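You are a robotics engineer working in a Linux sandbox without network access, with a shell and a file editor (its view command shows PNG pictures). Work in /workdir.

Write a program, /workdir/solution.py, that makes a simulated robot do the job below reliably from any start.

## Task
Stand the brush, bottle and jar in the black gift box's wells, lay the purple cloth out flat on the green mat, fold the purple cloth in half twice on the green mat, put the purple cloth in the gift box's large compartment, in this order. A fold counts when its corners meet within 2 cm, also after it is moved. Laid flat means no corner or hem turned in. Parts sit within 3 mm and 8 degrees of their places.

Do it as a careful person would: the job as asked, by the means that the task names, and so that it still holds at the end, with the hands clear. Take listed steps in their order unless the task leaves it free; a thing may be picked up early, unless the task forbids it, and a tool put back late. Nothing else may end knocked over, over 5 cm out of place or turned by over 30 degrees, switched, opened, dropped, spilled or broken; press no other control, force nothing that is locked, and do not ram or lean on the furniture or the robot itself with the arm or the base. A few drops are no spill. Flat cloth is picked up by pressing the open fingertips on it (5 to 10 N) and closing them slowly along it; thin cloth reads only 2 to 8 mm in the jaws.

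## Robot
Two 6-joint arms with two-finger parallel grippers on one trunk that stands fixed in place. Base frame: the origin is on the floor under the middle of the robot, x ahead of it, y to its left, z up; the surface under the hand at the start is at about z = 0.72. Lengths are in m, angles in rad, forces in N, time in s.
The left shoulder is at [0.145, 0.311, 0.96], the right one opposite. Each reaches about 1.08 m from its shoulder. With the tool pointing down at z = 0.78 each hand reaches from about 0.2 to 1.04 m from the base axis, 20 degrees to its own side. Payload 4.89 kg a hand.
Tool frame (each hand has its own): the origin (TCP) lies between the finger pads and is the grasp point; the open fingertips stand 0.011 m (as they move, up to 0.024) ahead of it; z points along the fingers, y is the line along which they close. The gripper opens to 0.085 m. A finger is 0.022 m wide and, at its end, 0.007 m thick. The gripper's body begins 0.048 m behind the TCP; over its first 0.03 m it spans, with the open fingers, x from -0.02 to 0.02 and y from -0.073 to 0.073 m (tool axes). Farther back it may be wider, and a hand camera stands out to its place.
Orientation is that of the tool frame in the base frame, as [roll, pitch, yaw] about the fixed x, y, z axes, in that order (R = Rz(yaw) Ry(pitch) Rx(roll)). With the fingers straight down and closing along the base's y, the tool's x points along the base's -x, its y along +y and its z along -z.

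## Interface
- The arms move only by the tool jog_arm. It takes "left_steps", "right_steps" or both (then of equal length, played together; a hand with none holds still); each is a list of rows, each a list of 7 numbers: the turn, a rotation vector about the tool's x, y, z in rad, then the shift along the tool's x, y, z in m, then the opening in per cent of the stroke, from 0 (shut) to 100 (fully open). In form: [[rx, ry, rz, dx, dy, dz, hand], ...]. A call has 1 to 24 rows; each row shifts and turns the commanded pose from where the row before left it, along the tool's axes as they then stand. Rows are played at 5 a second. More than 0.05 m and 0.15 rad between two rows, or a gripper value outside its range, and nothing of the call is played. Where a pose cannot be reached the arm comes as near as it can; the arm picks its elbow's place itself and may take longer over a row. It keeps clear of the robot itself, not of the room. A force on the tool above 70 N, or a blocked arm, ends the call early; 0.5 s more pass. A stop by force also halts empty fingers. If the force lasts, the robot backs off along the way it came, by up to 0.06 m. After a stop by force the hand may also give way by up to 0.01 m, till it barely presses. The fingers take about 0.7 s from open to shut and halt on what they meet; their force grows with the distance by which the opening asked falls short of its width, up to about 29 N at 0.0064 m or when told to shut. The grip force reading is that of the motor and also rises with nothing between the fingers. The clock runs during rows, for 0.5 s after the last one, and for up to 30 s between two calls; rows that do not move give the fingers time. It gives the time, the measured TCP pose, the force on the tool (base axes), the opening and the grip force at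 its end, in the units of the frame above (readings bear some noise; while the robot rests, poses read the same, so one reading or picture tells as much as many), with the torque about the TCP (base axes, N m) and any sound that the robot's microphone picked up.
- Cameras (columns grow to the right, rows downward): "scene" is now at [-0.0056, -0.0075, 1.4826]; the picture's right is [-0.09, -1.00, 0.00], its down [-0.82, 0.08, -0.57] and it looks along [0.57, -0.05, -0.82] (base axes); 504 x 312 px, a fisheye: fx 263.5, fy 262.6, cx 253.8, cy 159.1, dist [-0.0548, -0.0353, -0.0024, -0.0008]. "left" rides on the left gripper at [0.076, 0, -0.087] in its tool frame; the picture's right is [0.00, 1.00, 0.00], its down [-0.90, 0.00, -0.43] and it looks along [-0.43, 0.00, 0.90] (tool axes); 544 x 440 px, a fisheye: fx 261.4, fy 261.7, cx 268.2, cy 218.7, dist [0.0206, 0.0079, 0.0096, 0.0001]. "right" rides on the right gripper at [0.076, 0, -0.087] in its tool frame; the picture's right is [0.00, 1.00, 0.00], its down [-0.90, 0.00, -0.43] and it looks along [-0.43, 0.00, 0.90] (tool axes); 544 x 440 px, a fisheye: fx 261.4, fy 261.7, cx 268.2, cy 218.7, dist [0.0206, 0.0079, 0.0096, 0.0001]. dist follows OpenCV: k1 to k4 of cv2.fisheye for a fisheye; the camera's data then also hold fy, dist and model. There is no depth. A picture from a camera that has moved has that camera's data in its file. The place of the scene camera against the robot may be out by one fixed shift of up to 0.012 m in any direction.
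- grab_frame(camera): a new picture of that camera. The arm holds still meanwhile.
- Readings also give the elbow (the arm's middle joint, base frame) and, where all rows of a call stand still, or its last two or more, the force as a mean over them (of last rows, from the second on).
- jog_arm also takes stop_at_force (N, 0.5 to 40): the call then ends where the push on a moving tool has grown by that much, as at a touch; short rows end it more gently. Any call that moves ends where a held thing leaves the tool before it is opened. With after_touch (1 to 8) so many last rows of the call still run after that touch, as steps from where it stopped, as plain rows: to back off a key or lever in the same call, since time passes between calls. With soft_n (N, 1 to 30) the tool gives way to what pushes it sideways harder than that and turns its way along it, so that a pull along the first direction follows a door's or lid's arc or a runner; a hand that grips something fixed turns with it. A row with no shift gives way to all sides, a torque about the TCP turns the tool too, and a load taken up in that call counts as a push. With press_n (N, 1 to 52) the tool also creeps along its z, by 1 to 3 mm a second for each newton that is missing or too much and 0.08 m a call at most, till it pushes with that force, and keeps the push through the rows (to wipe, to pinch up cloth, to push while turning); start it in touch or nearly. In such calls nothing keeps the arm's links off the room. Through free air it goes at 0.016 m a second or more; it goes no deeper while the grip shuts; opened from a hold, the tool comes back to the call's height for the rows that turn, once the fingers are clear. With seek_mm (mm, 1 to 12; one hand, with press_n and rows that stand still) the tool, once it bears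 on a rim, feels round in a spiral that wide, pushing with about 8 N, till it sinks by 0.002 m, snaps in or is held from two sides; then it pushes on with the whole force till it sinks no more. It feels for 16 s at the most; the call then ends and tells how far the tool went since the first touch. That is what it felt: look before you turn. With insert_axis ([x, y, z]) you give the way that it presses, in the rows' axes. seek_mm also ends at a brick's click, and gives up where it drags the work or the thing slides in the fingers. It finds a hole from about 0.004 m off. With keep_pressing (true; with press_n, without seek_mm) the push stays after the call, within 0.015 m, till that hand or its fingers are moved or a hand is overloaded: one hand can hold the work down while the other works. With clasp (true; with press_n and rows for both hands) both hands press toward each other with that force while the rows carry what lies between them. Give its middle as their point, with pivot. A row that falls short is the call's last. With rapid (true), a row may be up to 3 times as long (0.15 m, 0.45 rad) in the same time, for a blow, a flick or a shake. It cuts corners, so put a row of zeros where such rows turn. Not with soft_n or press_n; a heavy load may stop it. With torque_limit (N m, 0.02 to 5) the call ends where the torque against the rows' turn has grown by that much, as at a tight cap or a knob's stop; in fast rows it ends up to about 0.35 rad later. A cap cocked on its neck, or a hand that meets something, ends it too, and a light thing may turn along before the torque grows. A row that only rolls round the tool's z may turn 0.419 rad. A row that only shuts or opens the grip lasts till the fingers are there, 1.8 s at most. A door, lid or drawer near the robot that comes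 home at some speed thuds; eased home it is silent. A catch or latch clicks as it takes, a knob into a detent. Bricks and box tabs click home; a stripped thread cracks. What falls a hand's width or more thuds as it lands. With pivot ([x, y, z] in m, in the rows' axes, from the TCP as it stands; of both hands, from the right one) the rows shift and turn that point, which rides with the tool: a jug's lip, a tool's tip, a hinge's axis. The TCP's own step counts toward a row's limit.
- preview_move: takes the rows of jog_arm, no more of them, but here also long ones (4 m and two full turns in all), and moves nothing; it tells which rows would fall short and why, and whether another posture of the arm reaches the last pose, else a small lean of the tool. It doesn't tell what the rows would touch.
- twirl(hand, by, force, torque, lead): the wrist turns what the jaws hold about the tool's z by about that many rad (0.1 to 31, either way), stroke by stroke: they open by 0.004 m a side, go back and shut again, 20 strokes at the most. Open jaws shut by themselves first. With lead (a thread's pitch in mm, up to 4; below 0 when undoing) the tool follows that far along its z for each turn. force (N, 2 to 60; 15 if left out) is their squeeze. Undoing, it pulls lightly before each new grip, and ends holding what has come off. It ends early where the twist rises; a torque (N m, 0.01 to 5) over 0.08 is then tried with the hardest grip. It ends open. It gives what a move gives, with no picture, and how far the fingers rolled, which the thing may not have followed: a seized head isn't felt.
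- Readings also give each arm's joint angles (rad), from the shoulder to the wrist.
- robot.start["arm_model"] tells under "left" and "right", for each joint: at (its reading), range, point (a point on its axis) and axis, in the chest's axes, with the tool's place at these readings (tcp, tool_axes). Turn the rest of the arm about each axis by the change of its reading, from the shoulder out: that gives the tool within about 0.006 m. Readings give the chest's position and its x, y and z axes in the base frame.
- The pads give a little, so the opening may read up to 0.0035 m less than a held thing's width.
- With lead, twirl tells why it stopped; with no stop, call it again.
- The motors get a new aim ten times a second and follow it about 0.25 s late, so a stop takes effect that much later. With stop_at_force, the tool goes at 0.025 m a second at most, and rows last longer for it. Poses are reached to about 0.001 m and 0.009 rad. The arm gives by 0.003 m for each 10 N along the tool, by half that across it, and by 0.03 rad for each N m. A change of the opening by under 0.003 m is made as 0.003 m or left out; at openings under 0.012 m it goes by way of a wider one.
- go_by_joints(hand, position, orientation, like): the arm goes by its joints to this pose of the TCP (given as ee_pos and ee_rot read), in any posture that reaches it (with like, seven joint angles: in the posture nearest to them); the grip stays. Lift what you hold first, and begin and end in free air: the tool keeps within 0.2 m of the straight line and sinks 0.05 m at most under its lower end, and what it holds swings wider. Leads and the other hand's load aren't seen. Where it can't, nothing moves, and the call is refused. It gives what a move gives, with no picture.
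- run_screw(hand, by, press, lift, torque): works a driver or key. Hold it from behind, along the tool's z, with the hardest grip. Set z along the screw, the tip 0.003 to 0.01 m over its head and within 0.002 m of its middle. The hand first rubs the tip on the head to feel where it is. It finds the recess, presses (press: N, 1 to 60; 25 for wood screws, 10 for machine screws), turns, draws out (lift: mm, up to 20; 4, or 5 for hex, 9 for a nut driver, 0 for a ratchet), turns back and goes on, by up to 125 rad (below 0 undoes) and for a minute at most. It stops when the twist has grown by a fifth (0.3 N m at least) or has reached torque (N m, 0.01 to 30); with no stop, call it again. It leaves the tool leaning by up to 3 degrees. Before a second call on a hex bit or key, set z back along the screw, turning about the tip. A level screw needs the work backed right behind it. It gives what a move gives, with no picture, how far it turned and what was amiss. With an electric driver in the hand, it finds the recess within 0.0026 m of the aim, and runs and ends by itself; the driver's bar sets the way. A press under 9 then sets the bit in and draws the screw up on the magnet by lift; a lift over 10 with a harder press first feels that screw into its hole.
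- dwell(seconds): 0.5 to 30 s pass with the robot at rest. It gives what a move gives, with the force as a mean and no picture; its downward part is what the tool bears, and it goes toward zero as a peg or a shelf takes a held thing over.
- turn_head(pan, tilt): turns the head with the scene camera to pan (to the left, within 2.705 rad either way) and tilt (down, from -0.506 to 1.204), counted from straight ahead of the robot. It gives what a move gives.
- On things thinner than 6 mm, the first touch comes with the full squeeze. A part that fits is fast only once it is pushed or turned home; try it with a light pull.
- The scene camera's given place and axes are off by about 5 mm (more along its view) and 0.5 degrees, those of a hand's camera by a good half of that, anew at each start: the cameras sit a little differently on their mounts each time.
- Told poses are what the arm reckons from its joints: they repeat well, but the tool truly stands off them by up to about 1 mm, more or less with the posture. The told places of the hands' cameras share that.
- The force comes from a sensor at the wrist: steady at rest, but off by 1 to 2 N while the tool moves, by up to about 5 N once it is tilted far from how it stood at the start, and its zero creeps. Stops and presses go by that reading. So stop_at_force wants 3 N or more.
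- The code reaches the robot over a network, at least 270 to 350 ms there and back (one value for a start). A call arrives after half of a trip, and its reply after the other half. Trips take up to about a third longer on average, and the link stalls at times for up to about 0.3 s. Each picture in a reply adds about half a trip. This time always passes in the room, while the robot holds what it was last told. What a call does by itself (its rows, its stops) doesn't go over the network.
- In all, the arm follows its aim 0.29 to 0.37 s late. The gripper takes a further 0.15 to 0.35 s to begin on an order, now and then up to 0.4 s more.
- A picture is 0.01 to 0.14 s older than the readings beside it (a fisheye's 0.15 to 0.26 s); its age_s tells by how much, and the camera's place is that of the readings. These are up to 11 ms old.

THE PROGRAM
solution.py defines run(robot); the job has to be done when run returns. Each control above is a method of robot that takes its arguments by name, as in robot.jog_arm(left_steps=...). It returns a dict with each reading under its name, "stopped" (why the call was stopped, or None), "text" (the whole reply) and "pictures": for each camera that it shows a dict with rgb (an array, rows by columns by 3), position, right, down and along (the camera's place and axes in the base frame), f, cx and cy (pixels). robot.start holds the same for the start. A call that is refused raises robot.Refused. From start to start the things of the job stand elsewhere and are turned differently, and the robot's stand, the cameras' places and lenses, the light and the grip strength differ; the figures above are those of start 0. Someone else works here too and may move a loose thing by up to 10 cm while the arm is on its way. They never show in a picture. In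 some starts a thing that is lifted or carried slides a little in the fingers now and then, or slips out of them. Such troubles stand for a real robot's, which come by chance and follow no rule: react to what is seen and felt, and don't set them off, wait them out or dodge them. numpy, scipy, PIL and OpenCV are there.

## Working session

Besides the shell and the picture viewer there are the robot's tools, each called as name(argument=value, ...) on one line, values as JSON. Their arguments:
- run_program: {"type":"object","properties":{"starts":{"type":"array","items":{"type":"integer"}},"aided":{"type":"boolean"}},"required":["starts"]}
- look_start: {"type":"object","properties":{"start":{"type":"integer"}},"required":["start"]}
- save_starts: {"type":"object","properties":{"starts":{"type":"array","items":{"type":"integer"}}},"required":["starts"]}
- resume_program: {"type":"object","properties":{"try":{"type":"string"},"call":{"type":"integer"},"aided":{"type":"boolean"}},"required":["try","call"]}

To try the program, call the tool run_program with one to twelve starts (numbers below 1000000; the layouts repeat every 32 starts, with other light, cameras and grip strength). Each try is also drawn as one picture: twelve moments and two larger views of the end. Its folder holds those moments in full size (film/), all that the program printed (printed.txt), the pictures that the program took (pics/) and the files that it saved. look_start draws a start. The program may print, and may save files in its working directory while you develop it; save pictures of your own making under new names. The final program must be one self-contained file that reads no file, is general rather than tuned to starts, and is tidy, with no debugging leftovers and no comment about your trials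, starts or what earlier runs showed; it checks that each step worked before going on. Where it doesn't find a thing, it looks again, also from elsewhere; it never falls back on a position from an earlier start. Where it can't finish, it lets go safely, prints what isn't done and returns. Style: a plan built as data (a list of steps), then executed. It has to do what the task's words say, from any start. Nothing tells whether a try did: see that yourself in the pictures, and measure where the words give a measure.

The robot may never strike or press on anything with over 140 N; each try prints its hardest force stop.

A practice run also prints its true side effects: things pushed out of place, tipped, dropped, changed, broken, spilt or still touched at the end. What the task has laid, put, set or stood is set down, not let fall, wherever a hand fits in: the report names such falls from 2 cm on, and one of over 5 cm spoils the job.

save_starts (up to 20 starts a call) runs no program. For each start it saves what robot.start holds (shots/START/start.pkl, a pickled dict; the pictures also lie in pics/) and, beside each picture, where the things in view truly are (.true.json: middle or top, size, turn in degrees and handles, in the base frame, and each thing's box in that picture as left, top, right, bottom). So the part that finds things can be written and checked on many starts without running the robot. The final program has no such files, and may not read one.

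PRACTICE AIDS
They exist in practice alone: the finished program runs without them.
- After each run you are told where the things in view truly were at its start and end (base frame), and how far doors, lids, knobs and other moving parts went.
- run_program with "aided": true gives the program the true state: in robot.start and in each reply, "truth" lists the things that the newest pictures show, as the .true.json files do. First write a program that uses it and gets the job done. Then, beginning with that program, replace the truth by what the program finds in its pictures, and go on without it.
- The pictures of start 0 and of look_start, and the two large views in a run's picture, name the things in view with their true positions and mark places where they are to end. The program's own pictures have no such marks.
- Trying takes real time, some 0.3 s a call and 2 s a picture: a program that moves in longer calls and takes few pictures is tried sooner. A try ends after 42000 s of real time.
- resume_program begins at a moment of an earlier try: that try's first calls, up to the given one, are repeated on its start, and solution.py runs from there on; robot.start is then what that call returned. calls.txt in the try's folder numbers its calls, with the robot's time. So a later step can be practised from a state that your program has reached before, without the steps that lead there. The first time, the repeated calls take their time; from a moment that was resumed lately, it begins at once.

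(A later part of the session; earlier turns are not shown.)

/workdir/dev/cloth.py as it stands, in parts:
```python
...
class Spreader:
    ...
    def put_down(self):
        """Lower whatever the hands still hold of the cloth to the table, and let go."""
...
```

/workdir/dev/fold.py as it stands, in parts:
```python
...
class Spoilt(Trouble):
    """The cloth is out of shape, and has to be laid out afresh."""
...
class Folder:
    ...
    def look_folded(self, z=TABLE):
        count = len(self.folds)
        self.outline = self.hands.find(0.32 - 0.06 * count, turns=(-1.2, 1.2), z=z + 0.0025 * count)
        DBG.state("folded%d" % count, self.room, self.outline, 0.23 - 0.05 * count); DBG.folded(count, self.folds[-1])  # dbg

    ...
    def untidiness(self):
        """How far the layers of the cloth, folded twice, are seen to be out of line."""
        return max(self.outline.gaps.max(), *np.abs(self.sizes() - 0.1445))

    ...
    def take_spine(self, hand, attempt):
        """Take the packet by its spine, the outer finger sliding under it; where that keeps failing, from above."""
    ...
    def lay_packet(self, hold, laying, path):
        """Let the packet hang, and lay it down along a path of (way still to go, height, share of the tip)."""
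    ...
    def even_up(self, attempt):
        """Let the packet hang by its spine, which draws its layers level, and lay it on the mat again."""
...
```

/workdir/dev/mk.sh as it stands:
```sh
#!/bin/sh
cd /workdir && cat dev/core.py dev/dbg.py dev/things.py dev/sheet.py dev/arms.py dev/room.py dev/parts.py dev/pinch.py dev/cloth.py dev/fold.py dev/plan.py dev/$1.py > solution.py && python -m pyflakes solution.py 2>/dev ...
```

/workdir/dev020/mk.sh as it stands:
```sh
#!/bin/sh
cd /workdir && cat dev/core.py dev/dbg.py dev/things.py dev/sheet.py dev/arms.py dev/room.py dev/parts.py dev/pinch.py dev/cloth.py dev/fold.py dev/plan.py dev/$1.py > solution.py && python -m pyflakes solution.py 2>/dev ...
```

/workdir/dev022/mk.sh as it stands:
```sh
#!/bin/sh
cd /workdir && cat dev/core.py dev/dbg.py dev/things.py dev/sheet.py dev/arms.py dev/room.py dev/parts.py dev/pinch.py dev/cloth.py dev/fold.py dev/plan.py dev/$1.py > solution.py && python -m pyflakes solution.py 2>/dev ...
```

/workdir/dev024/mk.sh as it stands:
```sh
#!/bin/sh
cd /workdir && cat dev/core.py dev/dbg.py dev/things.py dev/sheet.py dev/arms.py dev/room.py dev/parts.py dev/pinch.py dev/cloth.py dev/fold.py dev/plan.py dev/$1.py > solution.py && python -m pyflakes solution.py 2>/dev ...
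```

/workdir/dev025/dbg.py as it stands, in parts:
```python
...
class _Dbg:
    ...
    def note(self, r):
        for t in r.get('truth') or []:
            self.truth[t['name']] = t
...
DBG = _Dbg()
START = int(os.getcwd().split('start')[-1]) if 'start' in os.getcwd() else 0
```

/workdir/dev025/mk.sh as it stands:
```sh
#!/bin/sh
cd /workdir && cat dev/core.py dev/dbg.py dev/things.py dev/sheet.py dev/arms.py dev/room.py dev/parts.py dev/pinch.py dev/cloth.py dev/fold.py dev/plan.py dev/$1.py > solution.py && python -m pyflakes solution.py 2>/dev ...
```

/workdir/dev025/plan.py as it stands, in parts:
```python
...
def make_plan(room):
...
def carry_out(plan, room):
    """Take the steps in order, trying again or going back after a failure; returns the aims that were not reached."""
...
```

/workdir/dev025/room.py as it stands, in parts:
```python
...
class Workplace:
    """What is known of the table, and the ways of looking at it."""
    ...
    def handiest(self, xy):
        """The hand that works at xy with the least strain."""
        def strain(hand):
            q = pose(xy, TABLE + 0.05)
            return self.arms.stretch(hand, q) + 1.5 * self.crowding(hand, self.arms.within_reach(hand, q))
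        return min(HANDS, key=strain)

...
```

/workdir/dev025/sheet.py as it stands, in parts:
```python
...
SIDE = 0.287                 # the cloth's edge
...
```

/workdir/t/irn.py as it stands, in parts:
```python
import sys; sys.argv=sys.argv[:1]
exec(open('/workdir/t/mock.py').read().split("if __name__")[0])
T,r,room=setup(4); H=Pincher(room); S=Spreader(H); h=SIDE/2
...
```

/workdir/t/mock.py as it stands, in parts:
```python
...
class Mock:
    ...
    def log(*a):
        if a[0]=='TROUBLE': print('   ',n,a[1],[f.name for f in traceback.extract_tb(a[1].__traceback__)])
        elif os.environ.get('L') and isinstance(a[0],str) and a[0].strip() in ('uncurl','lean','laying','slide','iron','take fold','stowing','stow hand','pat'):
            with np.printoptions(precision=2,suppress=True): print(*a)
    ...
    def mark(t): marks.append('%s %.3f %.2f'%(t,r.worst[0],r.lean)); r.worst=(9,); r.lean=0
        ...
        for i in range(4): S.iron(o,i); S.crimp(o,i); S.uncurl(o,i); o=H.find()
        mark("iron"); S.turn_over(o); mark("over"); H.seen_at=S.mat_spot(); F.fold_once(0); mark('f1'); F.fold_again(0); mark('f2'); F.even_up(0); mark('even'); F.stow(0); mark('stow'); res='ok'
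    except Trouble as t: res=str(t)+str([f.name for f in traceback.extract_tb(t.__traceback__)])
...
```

```bash
cd /workdir; for d in runs/025_start*; do echo -n "$d "; grep "STEP" $d/log.txt | awk '{printf "%s(%s) ", $1, $NF}'; echo; done; grep -h "pinched3" runs/02[345]_start*/log.txt | sed 's/.*v [0-9]* //' | cut -c1-9 | sort | uniq -c
```

```text
runs/025_start128 0.0(0) 10.0(26) 86.6(201) 183.1(438) 260.8(612) 350.6(841) 696.8(3318) 776.1(3816) 848.8(4548) 901.2(4907) 974.5(5443) 
runs/025_start130 0.0(0) 10.3(25) 89.0(210) 186.7(431) 265.1(610) 338.7(776) 777.3(4227) 851.9(4706) 938.5(5624) 992.0(5960) 1067.1(6470) 
runs/025_start133 0.0(0) 10.0(25) 86.7(203) 180.0(428) 259.6(607) 340.7(785) 912.5(4346) 989.0(4846) 1071.8(5792) 1124.2(6162) 1201.5(6657) 
runs/025_start135 0.0(0) 9.9(25) 84.9(195) 178.7(421) 248.5(579) 315.0(733) 648.7(3018) 721.4(3399) 802.5(4234) 823.2(4372) 1650.2(11326) 1720.1(11759) 1799.8(12485) 1850.4(12775) 1928.6(13211) 
runs/025_start138 0.0(0) 10.1(26) 87.8(208) 183.0(426) 355.2(827) 438.3(1048) 782.5(3292) 863.3(3823) 947.9(4657) 1054.3(5532) 1126.4(5949) 
runs/025_start141 0.0(0) 10.4(28) 87.7(205) 195.4(481) 268.0(655) 342.5(830) 575.2(2333) 648.5(2893) 726.2(3433) 778.6(3760) 851.0(4307) 
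runs/025_start144 0.0(0) 10.3(26) 88.1(218) 193.1(478) 260.1(644) 356.4(907) 1093.0(6631) 1168.7(7261) 1240.8(7935) 1294.7(8270) 1370.7(8734) 
runs/025_start147 0.0(0) 11.0(31) 89.2(213) 209.7(522) 286.6(713) 392.8(1021) 1054.7(6526) 1112.1(6914) 1132.6(6981) 1193.1(7628) 1292.3(8224) 1368.8(8696) 1452.5(9453) 1478.1(9602) 1571.3(10443) 1571.3(10443) 
runs/025_start149 0.0(0) 9.8(27) 85.8(201) 176.4(414) 246.6(575) 319.0(754) 916.3(5881) 987.5(6377) 1064.0(7039) 1115.7(7622) 1194.5(8068) 
runs/025_start152 0.0(0) 10.2(28) 85.5(207) 158.4(384) 212.6(505) 286.9(690) 355.2(852) 402.8(963) 491.3(1222) 760.5(3009) 836.1(3396) 908.7(4094) 959.9(4460) 1035.0(4952) 
runs/025_start153 0.0(0) 11.1(30) 86.9(203) 180.0(436) 269.1(670) 355.9(900) 701.2(3487) 778.3(4159) 844.9(4695) 896.2(5071) 977.1(5761) 
runs/025_start159 0.0(0) 10.1(28) 87.1(206) 180.1(438) 233.2(546) 306.9(728) 380.5(906) 1004.6(6077) 1089.9(6687) 1176.3(7677) 1230.3(8094) 1315.3(8530) 
      3 [0.0016] 
      1 [0.0019] 
      3 [0.0021] 
      7 [0.0023] 
      3 [0.0024] 
      1 [0.0027] 
      2 [0.0028] 
      2 [0.0029] 
      3 [0.002] [
      3 [0.0031] 
     13 [0.0032] 
      3 [0.0033] 
      2 [0.0034] 
      5 [0.0035] 
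      5 [0.0036] 
      1 [0.0039] 
      1 [0.0043] 
      3 [0.0044] 
      1 [0.0045] 
      1 [0.004] [
      1 [0.0053] 
      1 [0.0073] 
```

```bash
cd /workdir; cat > dev/e21.py <<'E'

ORDER = [160, 162, 165, 166, 167, 169, 171, 173, 176, 179, 186, 189]
K = ORDER.index(START) if START in ORDER else 0
Workplace.has_time = lambda self: time.time() - DBG.t0 < 6000
V = {}


def variant(k):
    return {}


def lay_variant(name, hang):
    long = [(hang + 0.145, hang + 0.04, 0.0), (hang + 0.145, hang + 0.025, 0.0), (hang + 0.125, hang, 0.0), (hang + 0.07, hang - 0.009, 0.2),
            (hang + 0.006, hang - 0.02, 0.5), (0.65 * hang, 0.55 * hang, 0.9), (0.043, 0.03, 1.0)]
    short = [(hang + 0.056, hang + 0.04, 0.0), (hang + 0.056, hang + 0.025, 0.0), (hang + 0.011, hang, 0.3), (hang - 0.024, 0.75 * hang, 0.7), (0.048, 0.032, 1.0)]
    early = [(hang + 0.1, hang + 0.04, 0.0), (hang + 0.09, hang + 0.025, 1.0), (hang + 0.06, hang, 1.0), (hang + 0.006, hang - 0.02, 1.0), (0.65 * hang, 0.55 * hang, 1.0), (0.043, 0.03, 1.0)]
    low = [(hang + 0.145, hang + 0.04, 0.0), (hang + 0.145, hang + 0.025, 0.0), (hang + 0.11, hang, 0.3), (hang + 0.075, 0.75 * hang, 0.7), (0.145, 0.032, 1.0), (0.118, 0.011, 1.0)]
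    return dict(A=(long, 0.6), B=(short, 0.45), C=(short, 0.6), D=(low, 0.6), E=(early, 0.6), F=(short, 0.6))[name]


def lays(F, attempt):
    room, hands = F.room, F.hands
    middle = F.outline.middle
    order = ["ABCDEF", "BDFACE", "CFEBAD", "DAECFB", "ECBFDA", "FEDCBA"][K % 6]
    for name in (order[k // 2 % 6] if K < 6 else order[k % 6] for k in range(24)):
        if time.time() - DBG.t0 > 7400:
            raise SystemExit
        try:
            if name == "F":
                F.tip = 0.3
            hold = F.take_spine(room.handiest(F.outline.middle), 0)
            path, most = lay_variant(name, hold.hang)
            laying = F.laying(hold, middle, 0.0, F.folds[1], SIDE / 4, most)
            F.lay_packet(hold, laying, path)
            DBG.log("LAID", name, round(laying.tip, 2), round(F.untidiness(), 4))
            if F.untidiness() > 0.03:
                raise Spoilt("ruined")
        except Trouble as t:
            DBG.log("LAY FAILED", name, t)
            DBG.spreader.put_down()
            F.look_folded()
            if F.untidiness() > 0.02 or "inner layer" in str(t) and getattr(F, "thin", 0) >= 1:
                F.thin = 0
                raise Spoilt("ruined")
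            F.thin = getattr(F, "thin", 0) + ("inner layer" in str(t))
    raise SystemExit


def run(robot):
    try:
        room = Workplace(robot)
        DBG.arms = room.arms; DBG.note(robot.start)
        plan = make_plan(room)
        DBG.spreader = plan[-3].put_down.__self__
        plan[-3] = plan[-3]._replace(action=functools.partial(lays, DBG.folder))
        DBG.log("undone", carry_out(plan, room))
    except (Trouble, SystemExit) as t:
        DBG.log('END', t)
    except Exception:
        DBG.log(traceback.format_exc()); print('crash')
    DBG.log('real', time.time() - DBG.t0)
E
sh dev/mk.sh e21
cat > t/mock2.py <<'E'
s=open('/workdir/t/mock.py').read().replace("F.even_up(0); mark('even')","exec('try: lays(F,0)\\nexcept SystemExit: pass'); mark('even')")
exec(compile(s,'mock','exec'))
E
python t/mock2.py 0 6 19 2>&1 | tail -20
```

```text
0 ok 0 t 1460 flat 0.077 0.09 | iron 0.310 0.37 | over 0.032 0.00 | f1 0.008 0.68 | f2 0.050 0.62 | even 0.398 0.60 | stow 0.201 0.60 short 0 work [ 0.54 -0.28] mat [ 0.76 -0.26] [ 0.72 -0.22] 19
6 ok 0 t 1439 flat 0.077 0.00 | iron 0.243 0.35 | over 0.062 0.00 | f1 0.021 0.68 | f2 0.050 0.62 | even 0.240 0.60 | stow 0.253 0.60 short 0.0 work [ 0.5  -0.01] mat [ 0.44 -0.09] [ 0.46 -0.05] 16
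19 ok 0 t 1481 flat 0.101 0.62 | iron 0.250 0.35 | over 0.023 0.33 | f1 0.009 0.92 | f2 0.054 0.84 | even 0.437 0.60 | stow 0.370 0.60 short 0.0 work [ 0.57 -0.44] mat [ 0.81 -0.36] [ 0.76 -0.36] 30
```

run_program(starts=[160,162,165,166,167,169,171,173,176,179,186,189], aided=true)

```text
start 160: the program ran to its end; ended at 1317 s after 535 calls; force stops 0; side effects: none; picture: runs/026_start160/film.png
truly, at the start (base frame, m): black gift box middle [0.73, 0.13, 0.743], turned 90.0 degrees; velvet brush middle [0.896, -0.034, 0.742], turned 61.0 degrees; cleaner bottle middle [0.88, 0.171, 0.766], turned -15.0 degrees; stylus gel jar middle [0.912, 0.237, 0.74], turned 135.0 degrees; purple cloth middle [0.537, -0.596, 0.741], its own corners [[0.641, -0.587, 0.721], [0.548, -0.605, 0.721], [0.419, -0.675, 0.73], [0.581, -0.542, 0.73]], 18% lying open; green mat top [0.76, -0.26, 0.72], turned 90.0 degrees; gift box's large compartment top [0.73, 0.085, 0.732], turned 90.0 degrees; paperback book middle [0.528, 0.63, 0.93], turned 90.0 degrees; paperback book middle [0.533, 0.632, 0.906], turned 94.0 degrees; paperback book middle [0.528, 0.627, 0.879], turned 91.0 degrees; paperback book middle [0.528, 0.628, 0.852], turned 91.0 degrees; orange t-shirt middle [0.459, 0.352, 0.752], its own corners (two of the hem, then the upper outer ends) [[0.455, 0.431, 0.721], [0.463, 0.359, 0.721], [0.361, 0.303, 0.721], [0.536, 0.407, 0.721]], the middle of its top edge [0.437, 0.268, 0.725], 20% lying open
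truly, at the end (base frame, m): black gift box middle [0.731, 0.129, 0.743], turned 90.0 degrees; velvet brush middle [0.697, 0.224, 0.751], turned 90.0 degrees; cleaner bottle middle [0.79, 0.202, 0.774], turned -6.0 degrees; stylus gel jar middle [0.791, 0.25, 0.748], turned 51.0 degrees; purple cloth middle [0.641, -0.275, 0.733], its own corners [[0.654, -0.36, 0.727], [0.643, -0.352, 0.741], [0.73, -0.19, 0.736], [0.523, -0.253, 0.728]], 33% lying open; green mat top [0.76, -0.26, 0.72], turned 90.0 degrees; gift box's large compartment top [0.731, 0.084, 0.732], turned 90.0 degrees; care set board middle [0.785, 0.13, 0.724], turned 90.0 degrees
even up the layers of the purple cloth: ruined
lay the purple cloth out flat on the green mat: the purple cloth does not come flat
lay the purple cloth out flat on the green mat: the purple cloth does not come flat
lay the purple cloth out flat on the green mat: the purple cloth does not come flat

start 162: the program ran to its end; ended at 1502 s after 629 calls; force stops 0; side effects: none; picture: runs/026_start162/film.png
truly, at the start (base frame, m): black gift box middle [0.751, 0.199, 0.743], turned -89.0 degrees; velvet brush middle [0.921, -0.079, 0.743], turned -91.0 degrees; cleaner bottle middle [0.915, 0.138, 0.766], turned 170.0 degrees; stylus gel jar middle [0.907, 0.207, 0.74], turned 146.0 degrees; purple cloth middle [0.583, -0.651, 0.74], its own corners [[0.691, -0.626, 0.721], [0.602, -0.651, 0.721], [0.52, -0.732, 0.721], [0.613, -0.59, 0.75]], 18% lying open; green mat top [0.81, -0.31, 0.72], turned 90.0 degrees; gift box's large compartment top [0.751, 0.244, 0.732], turned -89.0 degrees; orange t-shirt middle [0.509, 0.302, 0.752], its own corners (two of the hem, then the upper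 outer ends) [[0.505, 0.381, 0.721], [0.513, 0.309, 0.721], [0.411, 0.253, 0.721], [0.586, 0.357, 0.721]], the middle of its top edge [0.487, 0.218, 0.725], 20% lying open; care set board middle [0.835, 0.074, 0.724], turned 88.0 degrees; paperback book middle [0.578, 0.58, 0.93], turned 90.0 degrees
truly, at the end (base frame, m): black gift box middle [0.753, 0.199, 0.743], turned -90.0 degrees; velvet brush middle [0.787, 0.105, 0.751], turned -91.0 degrees; cleaner bottle middle [0.693, 0.125, 0.774], turned 173.0 degrees; stylus gel jar middle [0.692, 0.08, 0.748], turned 64.0 degrees; purple cloth middle [0.737, -0.192, 0.726], its own corners [[0.796, -0.233, 0.721], [0.83, -0.212, 0.728], [0.838, -0.207, 0.722], [0.832, -0.209, 0.721]], 27% lying open; green mat top [0.81, -0.31, 0.72], turned 90.0 degrees; gift box's large compartment top [0.753, 0.244, 0.732], turned -90.0 degrees; paperback book middle [0.578, 0.58, 0.93], turned 90.0 degrees; care set board middle [0.835, 0.074, 0.724], turned 88.0 degrees; paperback book middle [0.583, 0.582, 0.906], turned 94.0 degrees; paperback book middle [0.578, 0.577, 0.879], turned 91.0 degrees; paperback book middle [0.578, 0.578, 0.852], turned 91.0 degrees; orange t-shirt middle [0.509, 0.302, 0.752], its own corners (two of the hem, then the upper outer ends) [[0.505, 0.381, 0.721], [0.513, 0.309, 0.721], [0.411, 0.253, 0.721], [0.586, 0.357, 0.721]], the middle of its top edge [0.487, 0.218, 0.725], 20% lying open

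start 165: the program ran to its end; ended at 1754 s after 696 calls; force stops 0; side effects: none; picture: runs/026_start165/film.png
truly, at the start (base frame, m): black gift box middle [0.716, 0.2, 0.743], turned -4.0 degrees; velvet brush middle [0.897, 0.027, 0.743], turned 179.0 degrees; cleaner bottle middle [0.891, -0.09, 0.758], turned -97.0 degrees; stylus gel jar middle [0.808, 0.011, 0.74], turned -163.0 degrees; purple cloth middle [0.555, -0.628, 0.739], its own corners [[0.661, -0.62, 0.725], [0.546, -0.628, 0.721], [0.469, -0.739, 0.721], [0.613, -0.571, 0.721]], 23% lying open; green mat top [0.76, -0.31, 0.72], turned 90.0 degrees; gift box's large compartment top [0.671, 0.202, 0.732], turned -4.0 degrees; orange t-shirt middle [0.459, 0.302, 0.752], its own corners (two of the hem, then the upper outer ends) [[0.455, 0.381, 0.721], [0.463, 0.309, 0.721], [0.361, 0.253, 0.721], [0.536, 0.357, 0.721]], the middle of its top edge [0.437, 0.218, 0.725], 20% lying open; care set board middle [0.78, 0.104, 0.724], turned 89.0 degrees
truly, at the end (base frame, m): black gift box middle [0.72, 0.206, 0.743], turned -7.0 degrees; velvet brush middle [0.818, 0.228, 0.751], turned -7.0 degrees; cleaner bottle middle [0.787, 0.138, 0.774], turned 99.0 degrees; stylus gel jar middle [0.833, 0.133, 0.748], turned -90.0 degrees; purple cloth middle [0.667, -0.206, 0.725], its own corners [[0.753, -0.258, 0.721], [0.739, -0.262, 0.738], [0.733, -0.267, 0.724], [0.74, -0.241, 0.721]], 27% lying open; green mat top [0.76, -0.31, 0.72], turned 90.0 degrees; gift box's large compartment top [0.675, 0.211, 0.732], turned -7.0 degrees; paperback book middle [0.528, 0.58, 0.93], turned 90.0 degrees; paperback book middle [0.533, 0.582, 0.906], turned 94.0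 degrees; paperback book middle [0.528, 0.577, 0.879], turned 91.0 degrees; care set board middle [0.78, 0.104, 0.724], turned 89.0 degrees; paperback book middle [0.528, 0.578, 0.852], turned 91.0 degrees; orange t-shirt middle [0.459, 0.302, 0.752], its own corners (two of the hem, then the upper outer ends) [[0.455, 0.381, 0.721], [0.463, 0.309, 0.721], [0.361, 0.253, 0.721], [0.536, 0.357, 0.721]], the middle of its top edge [0.437, 0.218, 0.725], 20% lying open
stand the bottle in its well: it slipped from the fingers
stand the jar in its well: it slipped from the fingers

start 166: the program ran to its end; ended at 1489 s after 599 calls; force stops 0; side effects: none; picture: runs/026_start166/film.png
truly, at the start (base frame, m): black gift box middle [0.563, -0.51, 0.743], turned 175.0 degrees; velvet brush middle [0.354, -0.377, 0.743], turned -169.0 degrees; cleaner bottle middle [0.32, -0.554, 0.766], turned 84.0 degrees; stylus gel jar middle [0.283, -0.6, 0.74], turned -83.0 degrees; purple cloth middle [0.705, 0.205, 0.742], its own corners [[0.595, 0.204, 0.725], [0.707, 0.201, 0.721], [0.806, 0.305, 0.722], [0.643, 0.17, 0.751]], 20% lying open; green mat top [0.44, -0.09, 0.72], turned -90.0 degrees; gift box's large compartment top [0.608, -0.515, 0.732], turned 175.0 degrees; care set board middle [0.412, -0.515, 0.724], turned -92.0 degrees
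truly, at the end (base frame, m): black gift box middle [0.564, -0.509, 0.743], turned 174.0 degrees; velvet brush middle [0.466, -0.533, 0.751], turned 174.0 degrees; cleaner bottle middle [0.497, -0.443, 0.774], turned 94.0 degrees; stylus gel jar middle [0.45, -0.438, 0.748], turned -27.0 degrees; purple cloth middle [0.541, -0.014, 0.724], its own corners [[0.617, -0.083, 0.724], [0.612, -0.081, 0.735], [0.604, -0.082, 0.723], [0.617, -0.077, 0.723]], 27% lying open; green mat top [0.44, -0.09, 0.72], turned -90.0 degrees; gift box's large compartment top [0.608, -0.514, 0.732], turned 174.0 degrees
truly, parts that move: white carton left bottom flap turns from 90 (shut) to 0 (open) degrees: 0 at the start, 0 to 0 on the way, 0 at the end; white carton back bottom flap turns from 90 (shut) to 0 (open) degrees: 0 at the start, 0 to 0 on the way, 0 at the end; white carton front bottom flap turns from 90 (shut) to 0 (open) degrees: 0 at the start, 0 to 0 on the way, 0 at the end
fold the purple cloth in half again: the fingers did not catch all layers on the line of the fold
fold the purple cloth in half again: the fingers missed the purple cloth

start 167: the program ran to its end; ended at 1197 s after 498 calls; force stops 0; side effects: none; picture: runs/026_start167/film.png
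truly, at the start (base frame, m): black gift box middle [0.511, -0.369, 0.743], turned -85.0 degrees; velvet brush middle [0.334, -0.25, 0.743], turned 12.0 degrees; cleaner bottle middle [0.374, -0.367, 0.766], turned 177.0 degrees; stylus gel jar middle [0.368, -0.494, 0.74], turned -48.0 degrees; purple cloth middle [0.644, 0.309, 0.744], its own corners [[0.517, 0.267, 0.731], [0.661, 0.279, 0.721], [0.695, 0.431, 0.723], [0.653, 0.242, 0.721]], 18% lying open; green mat top [0.44, 0.01, 0.72], turned -90.0 degrees; gift box's large compartment top [0.506, -0.324, 0.732], turned -85.0 degrees; orange t-shirt middle [0.741, -0.602, 0.752], its own corners (two of the hem, then the upper outer ends) [[0.745, -0.681, 0.721], [0.737, -0.609, 0.721], [0.839, -0.553, 0.721], [0.664, -0.657, 0.721]], the middle of its top edge [0.763, -0.518, 0.725], 20% lying open; care set board middle [0.456, -0.374, 0.724], turned -85.0 degrees
truly, at the end (base frame, m): black gift box middle [0.51, -0.369, 0.743], turned -85.0 degrees; purple cloth middle [0.672, 0.049, 0.731], its own corners [[0.705, 0.165, 0.721], [0.634, -0.07, 0.73], [0.61, -0.073, 0.721], [0.637, 0.182, 0.734]], 36% lying open; green mat top [0.44, 0.01, 0.72], turned -90.0 degrees; gift box's large compartment top [0.506, -0.324, 0.732], turned -85.0 degrees; care set board middle [0.456, -0.374, 0.724], turned -85.0 degrees
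truly, parts that move: white carton back bottom flap turns from 90 (shut) to 0 (open) degrees: 0 at the start, 0 to 0 on the way, 0 at the end; white carton front bottom flap turns from 90 (shut) to 0 (open) degrees: 0 at the start, 0 to 0 on the way, 0 at the end; white carton left bottom flap turns from 90 (shut) to 0 (open) degrees: 0 at the start, 0 to 0 on the way, 0 at the end
fold the purple cloth in half again: the fingers did not catch all layers on the line of the fold
lay the purple cloth out flat on the green mat: the purple cloth does not come flat
lay the purple cloth out flat on the green mat: the purple cloth does not come flat
lay the purple cloth out flat on the green mat: the purple cloth does not come flat

start 169: the program ran to its end; ended at 1085 s after 428 calls; force stops 0; side effects: none; picture: runs/026_start169/film.png
truly, at the start (base frame, m): black gift box middle [0.562, -0.319, 0.743], turned 156.0 degrees; velvet brush middle [0.337, -0.239, 0.743], turned -16.0 degrees; cleaner bottle middle [0.335, -0.392, 0.766], turned -95.0 degrees; stylus gel jar middle [0.328, -0.471, 0.74], turned -95.0 degrees; purple cloth middle [0.701, 0.307, 0.743], its own corners [[0.605, 0.271, 0.721], [0.706, 0.296, 0.721], [0.753, 0.391, 0.725], [0.719, 0.233, 0.721]], 18% lying open; green mat top [0.44, 0.01, 0.72], turned -90.0 degrees; gift box's large compartment top [0.603, -0.337, 0.732], turned 156.0 degrees; care set board middle [0.456, -0.357, 0.724], turned -95.0 degrees; orange t-shirt middle [0.74, -0.602, 0.752], its own corners (two of the hem, then the upper outer ends) [[0.745, -0.681, 0.721], [0.737, -0.609, 0.721], [0.839, -0.553, 0.721], [0.664, -0.657, 0.721]], the middle of its top edge [0.763, -0.519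, 0.725], 20% lying open
truly, at the end (base frame, m): black gift box middle [0.562, -0.319, 0.743], turned 156.0 degrees; velvet brush middle [0.461, -0.311, 0.751], turned 157.0 degrees; cleaner bottle middle [0.518, -0.235, 0.774], turned -69.0 degrees; stylus gel jar middle [0.476, -0.216, 0.748], turned 112.0 degrees; purple cloth middle [0.619, 0.078, 0.728], its own corners [[0.498, 0.146, 0.723], [0.627, 0.213, 0.721], [0.531, 0.023, 0.721], [0.599, -0.095, 0.734]], 44% lying open; green mat top [0.44, 0.01, 0.72], turned -90.0 degrees; gift box's large compartment top [0.603, -0.337, 0.732], turned 156.0 degrees; care set board middle [0.456, -0.357, 0.724], turned -95.0 degrees
truly, parts that move: white carton back bottom flap turns from 90 (shut) to 0 (open) degrees: 0 at the start, 0 to 0 on the way, 0 at the end; white carton front bottom flap turns from 90 (shut) to 0 (open) degrees: 0 at the start, 0 to 0 on the way, 0 at the end; white carton left bottom flap turns from 90 (shut) to 0 (open) degrees: 0 at the start, 0 to 0 on the way, 0 at the end
stand the brush in its well: the fingers met something on the way to the brush
lay the purple cloth out flat on the green mat: the purple cloth does not come flat
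lay the purple cloth out flat on the green mat: the purple cloth does not come flat
lay the purple cloth out flat on the green mat: the purple cloth does not come flat

start 171: the program ran to its end; ended at 1658 s after 681 calls; force stops 0; side effects: none; picture: runs/026_start171/film.png
truly, at the start (base frame, m): black gift box middle [0.755, 0.155, 0.743], turned -110.0 degrees; velvet brush middle [0.935, 0.031, 0.743], turned 22.0 degrees; cleaner bottle middle [0.922, 0.14, 0.766], turned 69.0 degrees; stylus gel jar middle [0.95, 0.212, 0.74], turned 85.0 degrees; purple cloth middle [0.585, -0.658, 0.743], its own corners [[0.685, -0.625, 0.721], [0.587, -0.652, 0.721], [0.546, -0.729, 0.734], [0.57, -0.58, 0.721]], 21% lying open; green mat top [0.81, -0.31, 0.72], turned 90.0 degrees; gift box's large compartment top [0.771, 0.197, 0.732], turned -110.0 degrees; paperback book middle [0.578, 0.58, 0.93], turned 90.0 degrees; paperback book middle [0.583, 0.582, 0.906], turned 94.0 degrees; paperback book middle [0.578, 0.577, 0.879], turned 91.0 degrees; paperback book middle [0.578, 0.578, 0.852], turned 91.0 degrees; orange t-shirt middle [0.509, 0.302, 0.752], its own corners (two of the hem, then the upper outer ends) [[0.505, 0.381, 0.721], [0.513, 0.309, 0.721], [0.411, 0.253, 0.721], [0.586, 0.357, 0.721]], the middle of its top edge [0.487, 0.218, 0.725], 20% lying open
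truly, at the end (base frame, m): black gift box middle [0.755, 0.155, 0.743], turned -110.0 degrees; velvet brush middle [0.755, 0.054, 0.751], turned -109.0 degrees; cleaner bottle middle [0.673, 0.106, 0.774], turned 63.0 degrees; purple cloth middle [0.764, -0.201, 0.724], its own corners [[0.855, -0.238, 0.725], [0.854, -0.24, 0.724], [0.845, -0.251, 0.723], [0.85, -0.239, 0.735]], 27% lying open; green mat top [0.81, -0.31, 0.72], turned 90.0 degrees; gift box's large compartment top [0.77, 0.197, 0.732], turned -110.0 degrees; paperback book middle [0.578, 0.58, 0.93], turned 90.0 degrees; paperback book middle [0.583, 0.582, 0.906], turned 94.0 degrees; care set board middle [0.822, 0.098, 0.724], turned 85.0 degrees; paperback book middle [0.578, 0.577, 0.879], turned 91.0 degrees; paperback book middle [0.578, 0.578, 0.852], turned 91.0 degrees; orange t-shirt middle [0.509, 0.302, 0.752], its own corners (two of the hem, then the upper outer ends) [[0.505, 0.381, 0.721], [0.513, 0.309, 0.721], [0.411, 0.253, 0.721], [0.586, 0.357, 0.721]], the middle of its top edge [0.487, 0.218, 0.725], 20% lying open
stand the jar in its well: it slipped from the fingers
stand the jar in its well: there was no room to grip the jar
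stand the jar in its well: it slipped from the fingers

start 173: the program ran to its end; ended at 1544 s after 678 calls; force stops 0; side effects: none; picture: runs/026_start173/film.png
truly, at the start (base frame, m): black gift box middle [0.537, -0.314, 0.743], turned 160.0 degrees; velvet brush middle [0.337, -0.295, 0.743], turned -2.0 degrees; cleaner bottle middle [0.332, -0.415, 0.766], turned -92.0 degrees; stylus gel jar middle [0.367, -0.489, 0.74], turned -63.0 degrees; purple cloth middle [0.73, 0.31, 0.741], its own corners [[0.623, 0.308, 0.726], [0.736, 0.311, 0.721], [0.825, 0.399, 0.724], [0.692, 0.253, 0.721]], 19% lying open; green mat top [0.44, 0.01, 0.72], turned -90.0 degrees; gift box's large compartment top [0.579, -0.329, 0.732], turned 160.0 degrees; orange t-shirt middle [0.741, -0.602, 0.752], its own corners (two of the hem, then the upper outer ends) [[0.745, -0.681, 0.721], [0.737, -0.609, 0.721], [0.839, -0.553, 0.721], [0.664, -0.657, 0.721]], the middle of its top edge [0.763, -0.518, 0.725], 20% lying open; care set board middle [0.452, -0.374, 0.724], turned -92.0 degrees
truly, at the end (base frame, m): black gift box middle [0.536, -0.314, 0.743], turned 160.0 degrees; velvet brush middle [0.435, -0.313, 0.751], turned -20.0 degrees; cleaner bottle middle [0.487, -0.232, 0.774], turned -65.0 degrees; stylus gel jar middle [0.445, -0.216, 0.748], turned -28.0 degrees; purple cloth middle [0.538, 0.024, 0.727], its own corners [[0.592, 0.1, 0.721], [0.604, 0.092, 0.721], [0.605, 0.096, 0.724], [0.567, 0.092, 0.721]], 24% lying open; green mat top [0.44, 0.01, 0.72], turned -90.0 degrees; gift box's large compartment top [0.578, -0.329, 0.732], turned 160.0 degrees
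truly, parts that move: white carton back bottom flap turns from 90 (shut) to 0 (open) degrees: 0 at the start, 0 to 0 on the way, 0 at the end; white carton front bottom flap turns from 90 (shut) to 0 (open) degrees: 0 at the start, 0 to 0 on the way, 0 at the end; white carton left bottom flap turns from 90 (shut) to 0 (open) degrees: 0 at the start, 0 to 0 on the way, 0 at the end

start 176: the program ran to its end; ended at 1539 s after 643 calls; force stops 0; side effects: none; picture: runs/026_start176/film.png
truly, at the start (base frame, m): black gift box middle [0.723, -0.01, 0.743], turned 82.0 degrees; velvet brush middle [0.87, -0.178, 0.743], turned -118.0 degrees; cleaner bottle middle [0.918, 0.026, 0.766], turned 174.0 degrees; stylus gel jar middle [0.91, 0.099, 0.74], turned 37.0 degrees; purple cloth middle [0.451, -0.755, 0.737], its own corners [[0.579, -0.744, 0.722], [0.472, -0.747, 0.721], [0.356, -0.854, 0.721], [0.448, -0.664, 0.721]], 30% lying open; green mat top [0.76, -0.41, 0.72], turned 90.0 degrees; gift box's large compartment top [0.717, -0.054, 0.732], turned 82.0 degrees; orange t-shirt middle [0.459, 0.202, 0.752], its own corners (two of the hem, then the upper outer ends) [[0.455, 0.281, 0.721], [0.463, 0.209, 0.721], [0.361, 0.153, 0.721], [0.536, 0.257, 0.721]], the middle of its top edge [0.437, 0.118, 0.725], 20% lying open; care set board middle [0.778, -0.018, 0.724], turned 82.0 degrees
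truly, at the end (base frame, m): black gift box middle [0.723, -0.01, 0.743], turned 82.0 degrees; velvet brush middle [0.703, 0.089, 0.751], turned -99.0 degrees; cleaner bottle middle [0.793, 0.055, 0.774], turned -173.0 degrees; stylus gel jar middle [0.8, 0.1, 0.748], turned -101.0 degrees; purple cloth middle [0.664, -0.305, 0.725], its own corners [[0.749, -0.36, 0.73], [0.753, -0.352, 0.721], [0.745, -0.365, 0.721], [0.731, -0.358, 0.721]], 26% lying open; green mat top [0.76, -0.41, 0.72], turned 90.0 degrees; gift box's large compartment top [0.717, -0.054, 0.732], turned 82.0 degrees; paperback book middle [0.528, 0.48, 0.93], turned 90.0 degrees; paperback book middle [0.533, 0.482, 0.906], turned 94.0 degrees; paperback book middle [0.528, 0.477, 0.879], turned 91.0 degrees; care set board middle [0.778, -0.018, 0.724], turned 82.0 degrees; paperback book middle [0.528, 0.478, 0.852], turned 91.0 degrees

start 179: the program ran to its end; ended at 1823 s after 725 calls; force stops 0; side effects: none; picture: runs/026_start179/film.png
truly, at the start (base frame, m): black gift box middle [0.73, -0.039, 0.743], turned 92.0 degrees; velvet brush middle [0.917, -0.118, 0.743], turned -169.0 degrees; cleaner bottle middle [0.937, 0.0, 0.766], turned 154.0 degrees; stylus gel jar middle [0.9, 0.094, 0.74], turned -51.0 degrees; purple cloth middle [0.58, -0.675, 0.74], its own corners [[0.721, -0.648, 0.727], [0.583, -0.673, 0.721], [0.52, -0.789, 0.721], [0.568, -0.591, 0.721]], 29% lying open; green mat top [0.81, -0.36, 0.72], turned 90.0 degrees; gift box's large compartment top [0.731, -0.084, 0.732], turned 92.0 degrees; paperback book middle [0.578, 0.53, 0.93], turned 90.0 degrees; paperback book middle [0.583, 0.532, 0.906], turned 94.0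 degrees; paperback book middle [0.578, 0.527, 0.879], turned 91.0 degrees; paperback book middle [0.578, 0.528, 0.852], turned 91.0 degrees; orange t-shirt middle [0.509, 0.252, 0.752], its own corners (two of the hem, then the upper outer ends) [[0.505, 0.331, 0.721], [0.513, 0.259, 0.721], [0.411, 0.203, 0.721], [0.586, 0.307, 0.721]], the middle of its top edge [0.487, 0.168, 0.725], 20% lying open
truly, at the end (base frame, m): black gift box middle [0.73, -0.039, 0.743], turned 92.0 degrees; velvet brush middle [0.693, 0.054, 0.751], turned -88.0 degrees; cleaner bottle middle [0.788, 0.036, 0.774], turned 93.0 degrees; stylus gel jar middle [0.787, 0.083, 0.748], turned -166.0 degrees; purple cloth middle [0.754, -0.36, 0.722], its own corners [[0.906, -0.503, 0.723], [0.892, -0.214, 0.725], [0.602, -0.221, 0.723], [0.616, -0.507, 0.724]], 98% lying open; green mat top [0.81, -0.36, 0.72], turned 90.0 degrees; gift box's large compartment top [0.731, -0.084, 0.732], turned 92.0 degrees; paperback book middle [0.578, 0.53, 0.93], turned 90.0 degrees; paperback book middle [0.583, 0.532, 0.906], turned 94.0 degrees; paperback book middle [0.578, 0.527, 0.879], turned 91.0 degrees; paperback book middle [0.578, 0.528, 0.852], turned 91.0 degrees
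stand the bottle in its well: it slipped from the fingers
fold the purple cloth in half: an arm was held up on its way
fold the purple cloth in half: an arm was held up on its way
fold the purple cloth in half: an arm was held up on its way
fold the purple cloth in half: an arm was held up on its way
fold the purple cloth in half: an arm was held up on its way
fold the purple cloth in half: an arm was held up on its way
fold the purple cloth in half: an arm was held up on its way
fold the purple cloth in half: an arm was held up on its way
fold the purple cloth in half: an arm was held up on its way
fold the purple cloth in half: an arm was held up on its way
fold the purple cloth in half: an arm was held up on its way
fold the purple cloth in half: an arm was held up on its way
fold the purple cloth in half: an arm was held up on its way
fold the purple cloth in half: an arm was held up on its way
fold the purple cloth in half: an arm was held up on its way
fold the purple cloth in half: an arm was held up on its way
fold the purple cloth in half: an arm was held up on its way
fold the purple cloth in half: an arm was held up on its way
fold the purple cloth in half: an arm was held up on its way
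fold the purple cloth in half: an arm was held up on its way
fold the purple cloth in half: an arm was held up on its way
fold the purple cloth in half: an arm was held up on its way
fold the purple cloth in half: an arm was held up on its way
fold the purple cloth in half: an arm was held up on its way
fold the purple cloth in half: an arm was held up on its way
fold the purple cloth in half: an arm was held up on its way
fold the purple cloth in half: an arm was held up on its way
fold the purple cloth in half: an arm was held up on its way

start 186: the program ran to its end; ended at 1543 s after 643 calls; force stops 0; side effects: none; picture: runs/026_start186/film.png
truly, at the start (base frame, m): black gift box middle [0.693, 0.078, 0.743], turned 94.0 degrees; velvet brush middle [0.848, 0.023, 0.743], turned -162.0 degrees; cleaner bottle middle [0.874, 0.189, 0.766], turned 47.0 degrees; stylus gel jar middle [0.817, 0.192, 0.74], turned 56.0 degrees; purple cloth middle [0.521, -0.579, 0.738], its own corners [[0.645, -0.566, 0.723], [0.526, -0.56, 0.721], [0.424, -0.679, 0.73], [0.549, -0.513, 0.721]], 26% lying open; green mat top [0.76, -0.31, 0.72], turned 90.0 degrees; gift box's large compartment top [0.696, 0.033, 0.732], turned 94.0 degrees; orange t-shirt middle [0.459, 0.302, 0.752], its own corners (two of the hem, then the upper outer ends) [[0.455, 0.381, 0.721], [0.463, 0.309, 0.721], [0.361, 0.253, 0.721], [0.536, 0.357, 0.721]], the middle of its top edge [0.437, 0.218, 0.725], 20% lying open; care set board middle [0.747, 0.082, 0.724], turned 94.0 degrees
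truly, at the end (base frame, m): black gift box middle [0.701, 0.118, 0.743], turned 90.0 degrees; velvet brush middle [0.667, 0.212, 0.751], turned -90.0 degrees; cleaner bottle middle [0.761, 0.192, 0.774], turned 26.0 degrees; purple cloth middle [0.688, -0.211, 0.727], its own corners [[0.69, -0.298, 0.721], [0.72, -0.3, 0.73], [0.73, -0.303, 0.724], [0.73, -0.296, 0.721]], 25% lying open; green mat top [0.76, -0.31, 0.72], turned 90.0 degrees; gift box's large compartment top [0.701, 0.073, 0.732], turned 90.0 degrees; paperback book middle [0.528, 0.58, 0.93], turned 90.0 degrees; paperback book middle [0.533, 0.582, 0.906], turned 94.0 degrees; paperback book middle [0.528, 0.577, 0.879], turned 91.0 degrees; paperback book middle [0.528, 0.578, 0.852], turned 91.0 degrees; care set board middle [0.748, 0.082, 0.724], turned 94.0 degrees; orange t-shirt middle [0.459, 0.302, 0.752], its own corners (two of the hem, then the upper outer ends) [[0.455, 0.381, 0.721], [0.463, 0.309, 0.721], [0.361, 0.253, 0.721], [0.536, 0.357, 0.721]], the middle of its top edge [0.437, 0.218, 0.725], 20% lying open

start 189: the program ran to its end; ended at 1192 s after 468 calls; force stops 0; side effects: none; picture: runs/026_start189/film.png
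truly, at the start (base frame, m): black gift box middle [0.699, 0.13, 0.743], turned -91.0 degrees; velvet brush middle [0.884, -0.062, 0.742], turned 47.0 degrees; cleaner bottle middle [0.889, 0.141, 0.766], turned 66.0 degrees; stylus gel jar middle [0.887, 0.204, 0.74], turned 43.0 degrees; purple cloth middle [0.574, -0.63, 0.742], its own corners [[0.691, -0.653, 0.725], [0.574, -0.63, 0.721], [0.489, -0.736, 0.729], [0.622, -0.583, 0.736]], 20% lying open; green mat top [0.76, -0.31, 0.72], turned 90.0 degrees; gift box's large compartment top [0.7, 0.175, 0.732], turned -91.0 degrees; paperback book middle [0.528, 0.58, 0.93], turned 90.0 degrees; paperback book middle [0.533, 0.582, 0.906], turned 94.0 degrees; paperback book middle [0.528, 0.577, 0.879], turned 91.0 degrees; paperback book middle [0.528, 0.578, 0.852], turned 91.0 degrees; orange t-shirt middle [0.459, 0.302, 0.752], its own corners (two of the hem, then the upper outer ends) [[0.455, 0.381, 0.721], [0.463, 0.309, 0.721], [0.361, 0.253, 0.721], [0.536, 0.357, 0.721]], the middle of its top edge [0.437, 0.218, 0.725], 20% lying open
truly, at the end (base frame, m): black gift box middle [0.705, 0.14, 0.743], turned -95.0 degrees; velvet brush middle [0.732, 0.042, 0.751], turned 85.0 degrees; cleaner bottle middle [0.64, 0.072, 0.774], turned 62.0 degrees; stylus gel jar middle [0.636, 0.026, 0.748], turned -48.0 degrees; purple cloth middle [0.765, -0.285, 0.724], its own corners [[0.602, -0.195, 0.728], [0.847, -0.147, 0.724], [0.796, -0.382, 0.737], [0.72, -0.446, 0.73]], 71% lying open; green mat top [0.76, -0.31, 0.72], turned 90.0 degrees; gift box's large compartment top [0.709, 0.185, 0.732], turned -95.0 degrees; care set board middle [0.788, 0.109, 0.724], turned 85.0 degrees
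fold the purple cloth in half again: the fingers did not catch all layers on the line of the fold
lay the purple cloth out flat on the green mat: the purple cloth does not come flat
lay the purple cloth out flat on the green mat: the purple cloth does not come flat
lay the purple cloth out flat on the green mat: the purple cloth does not come flat
```

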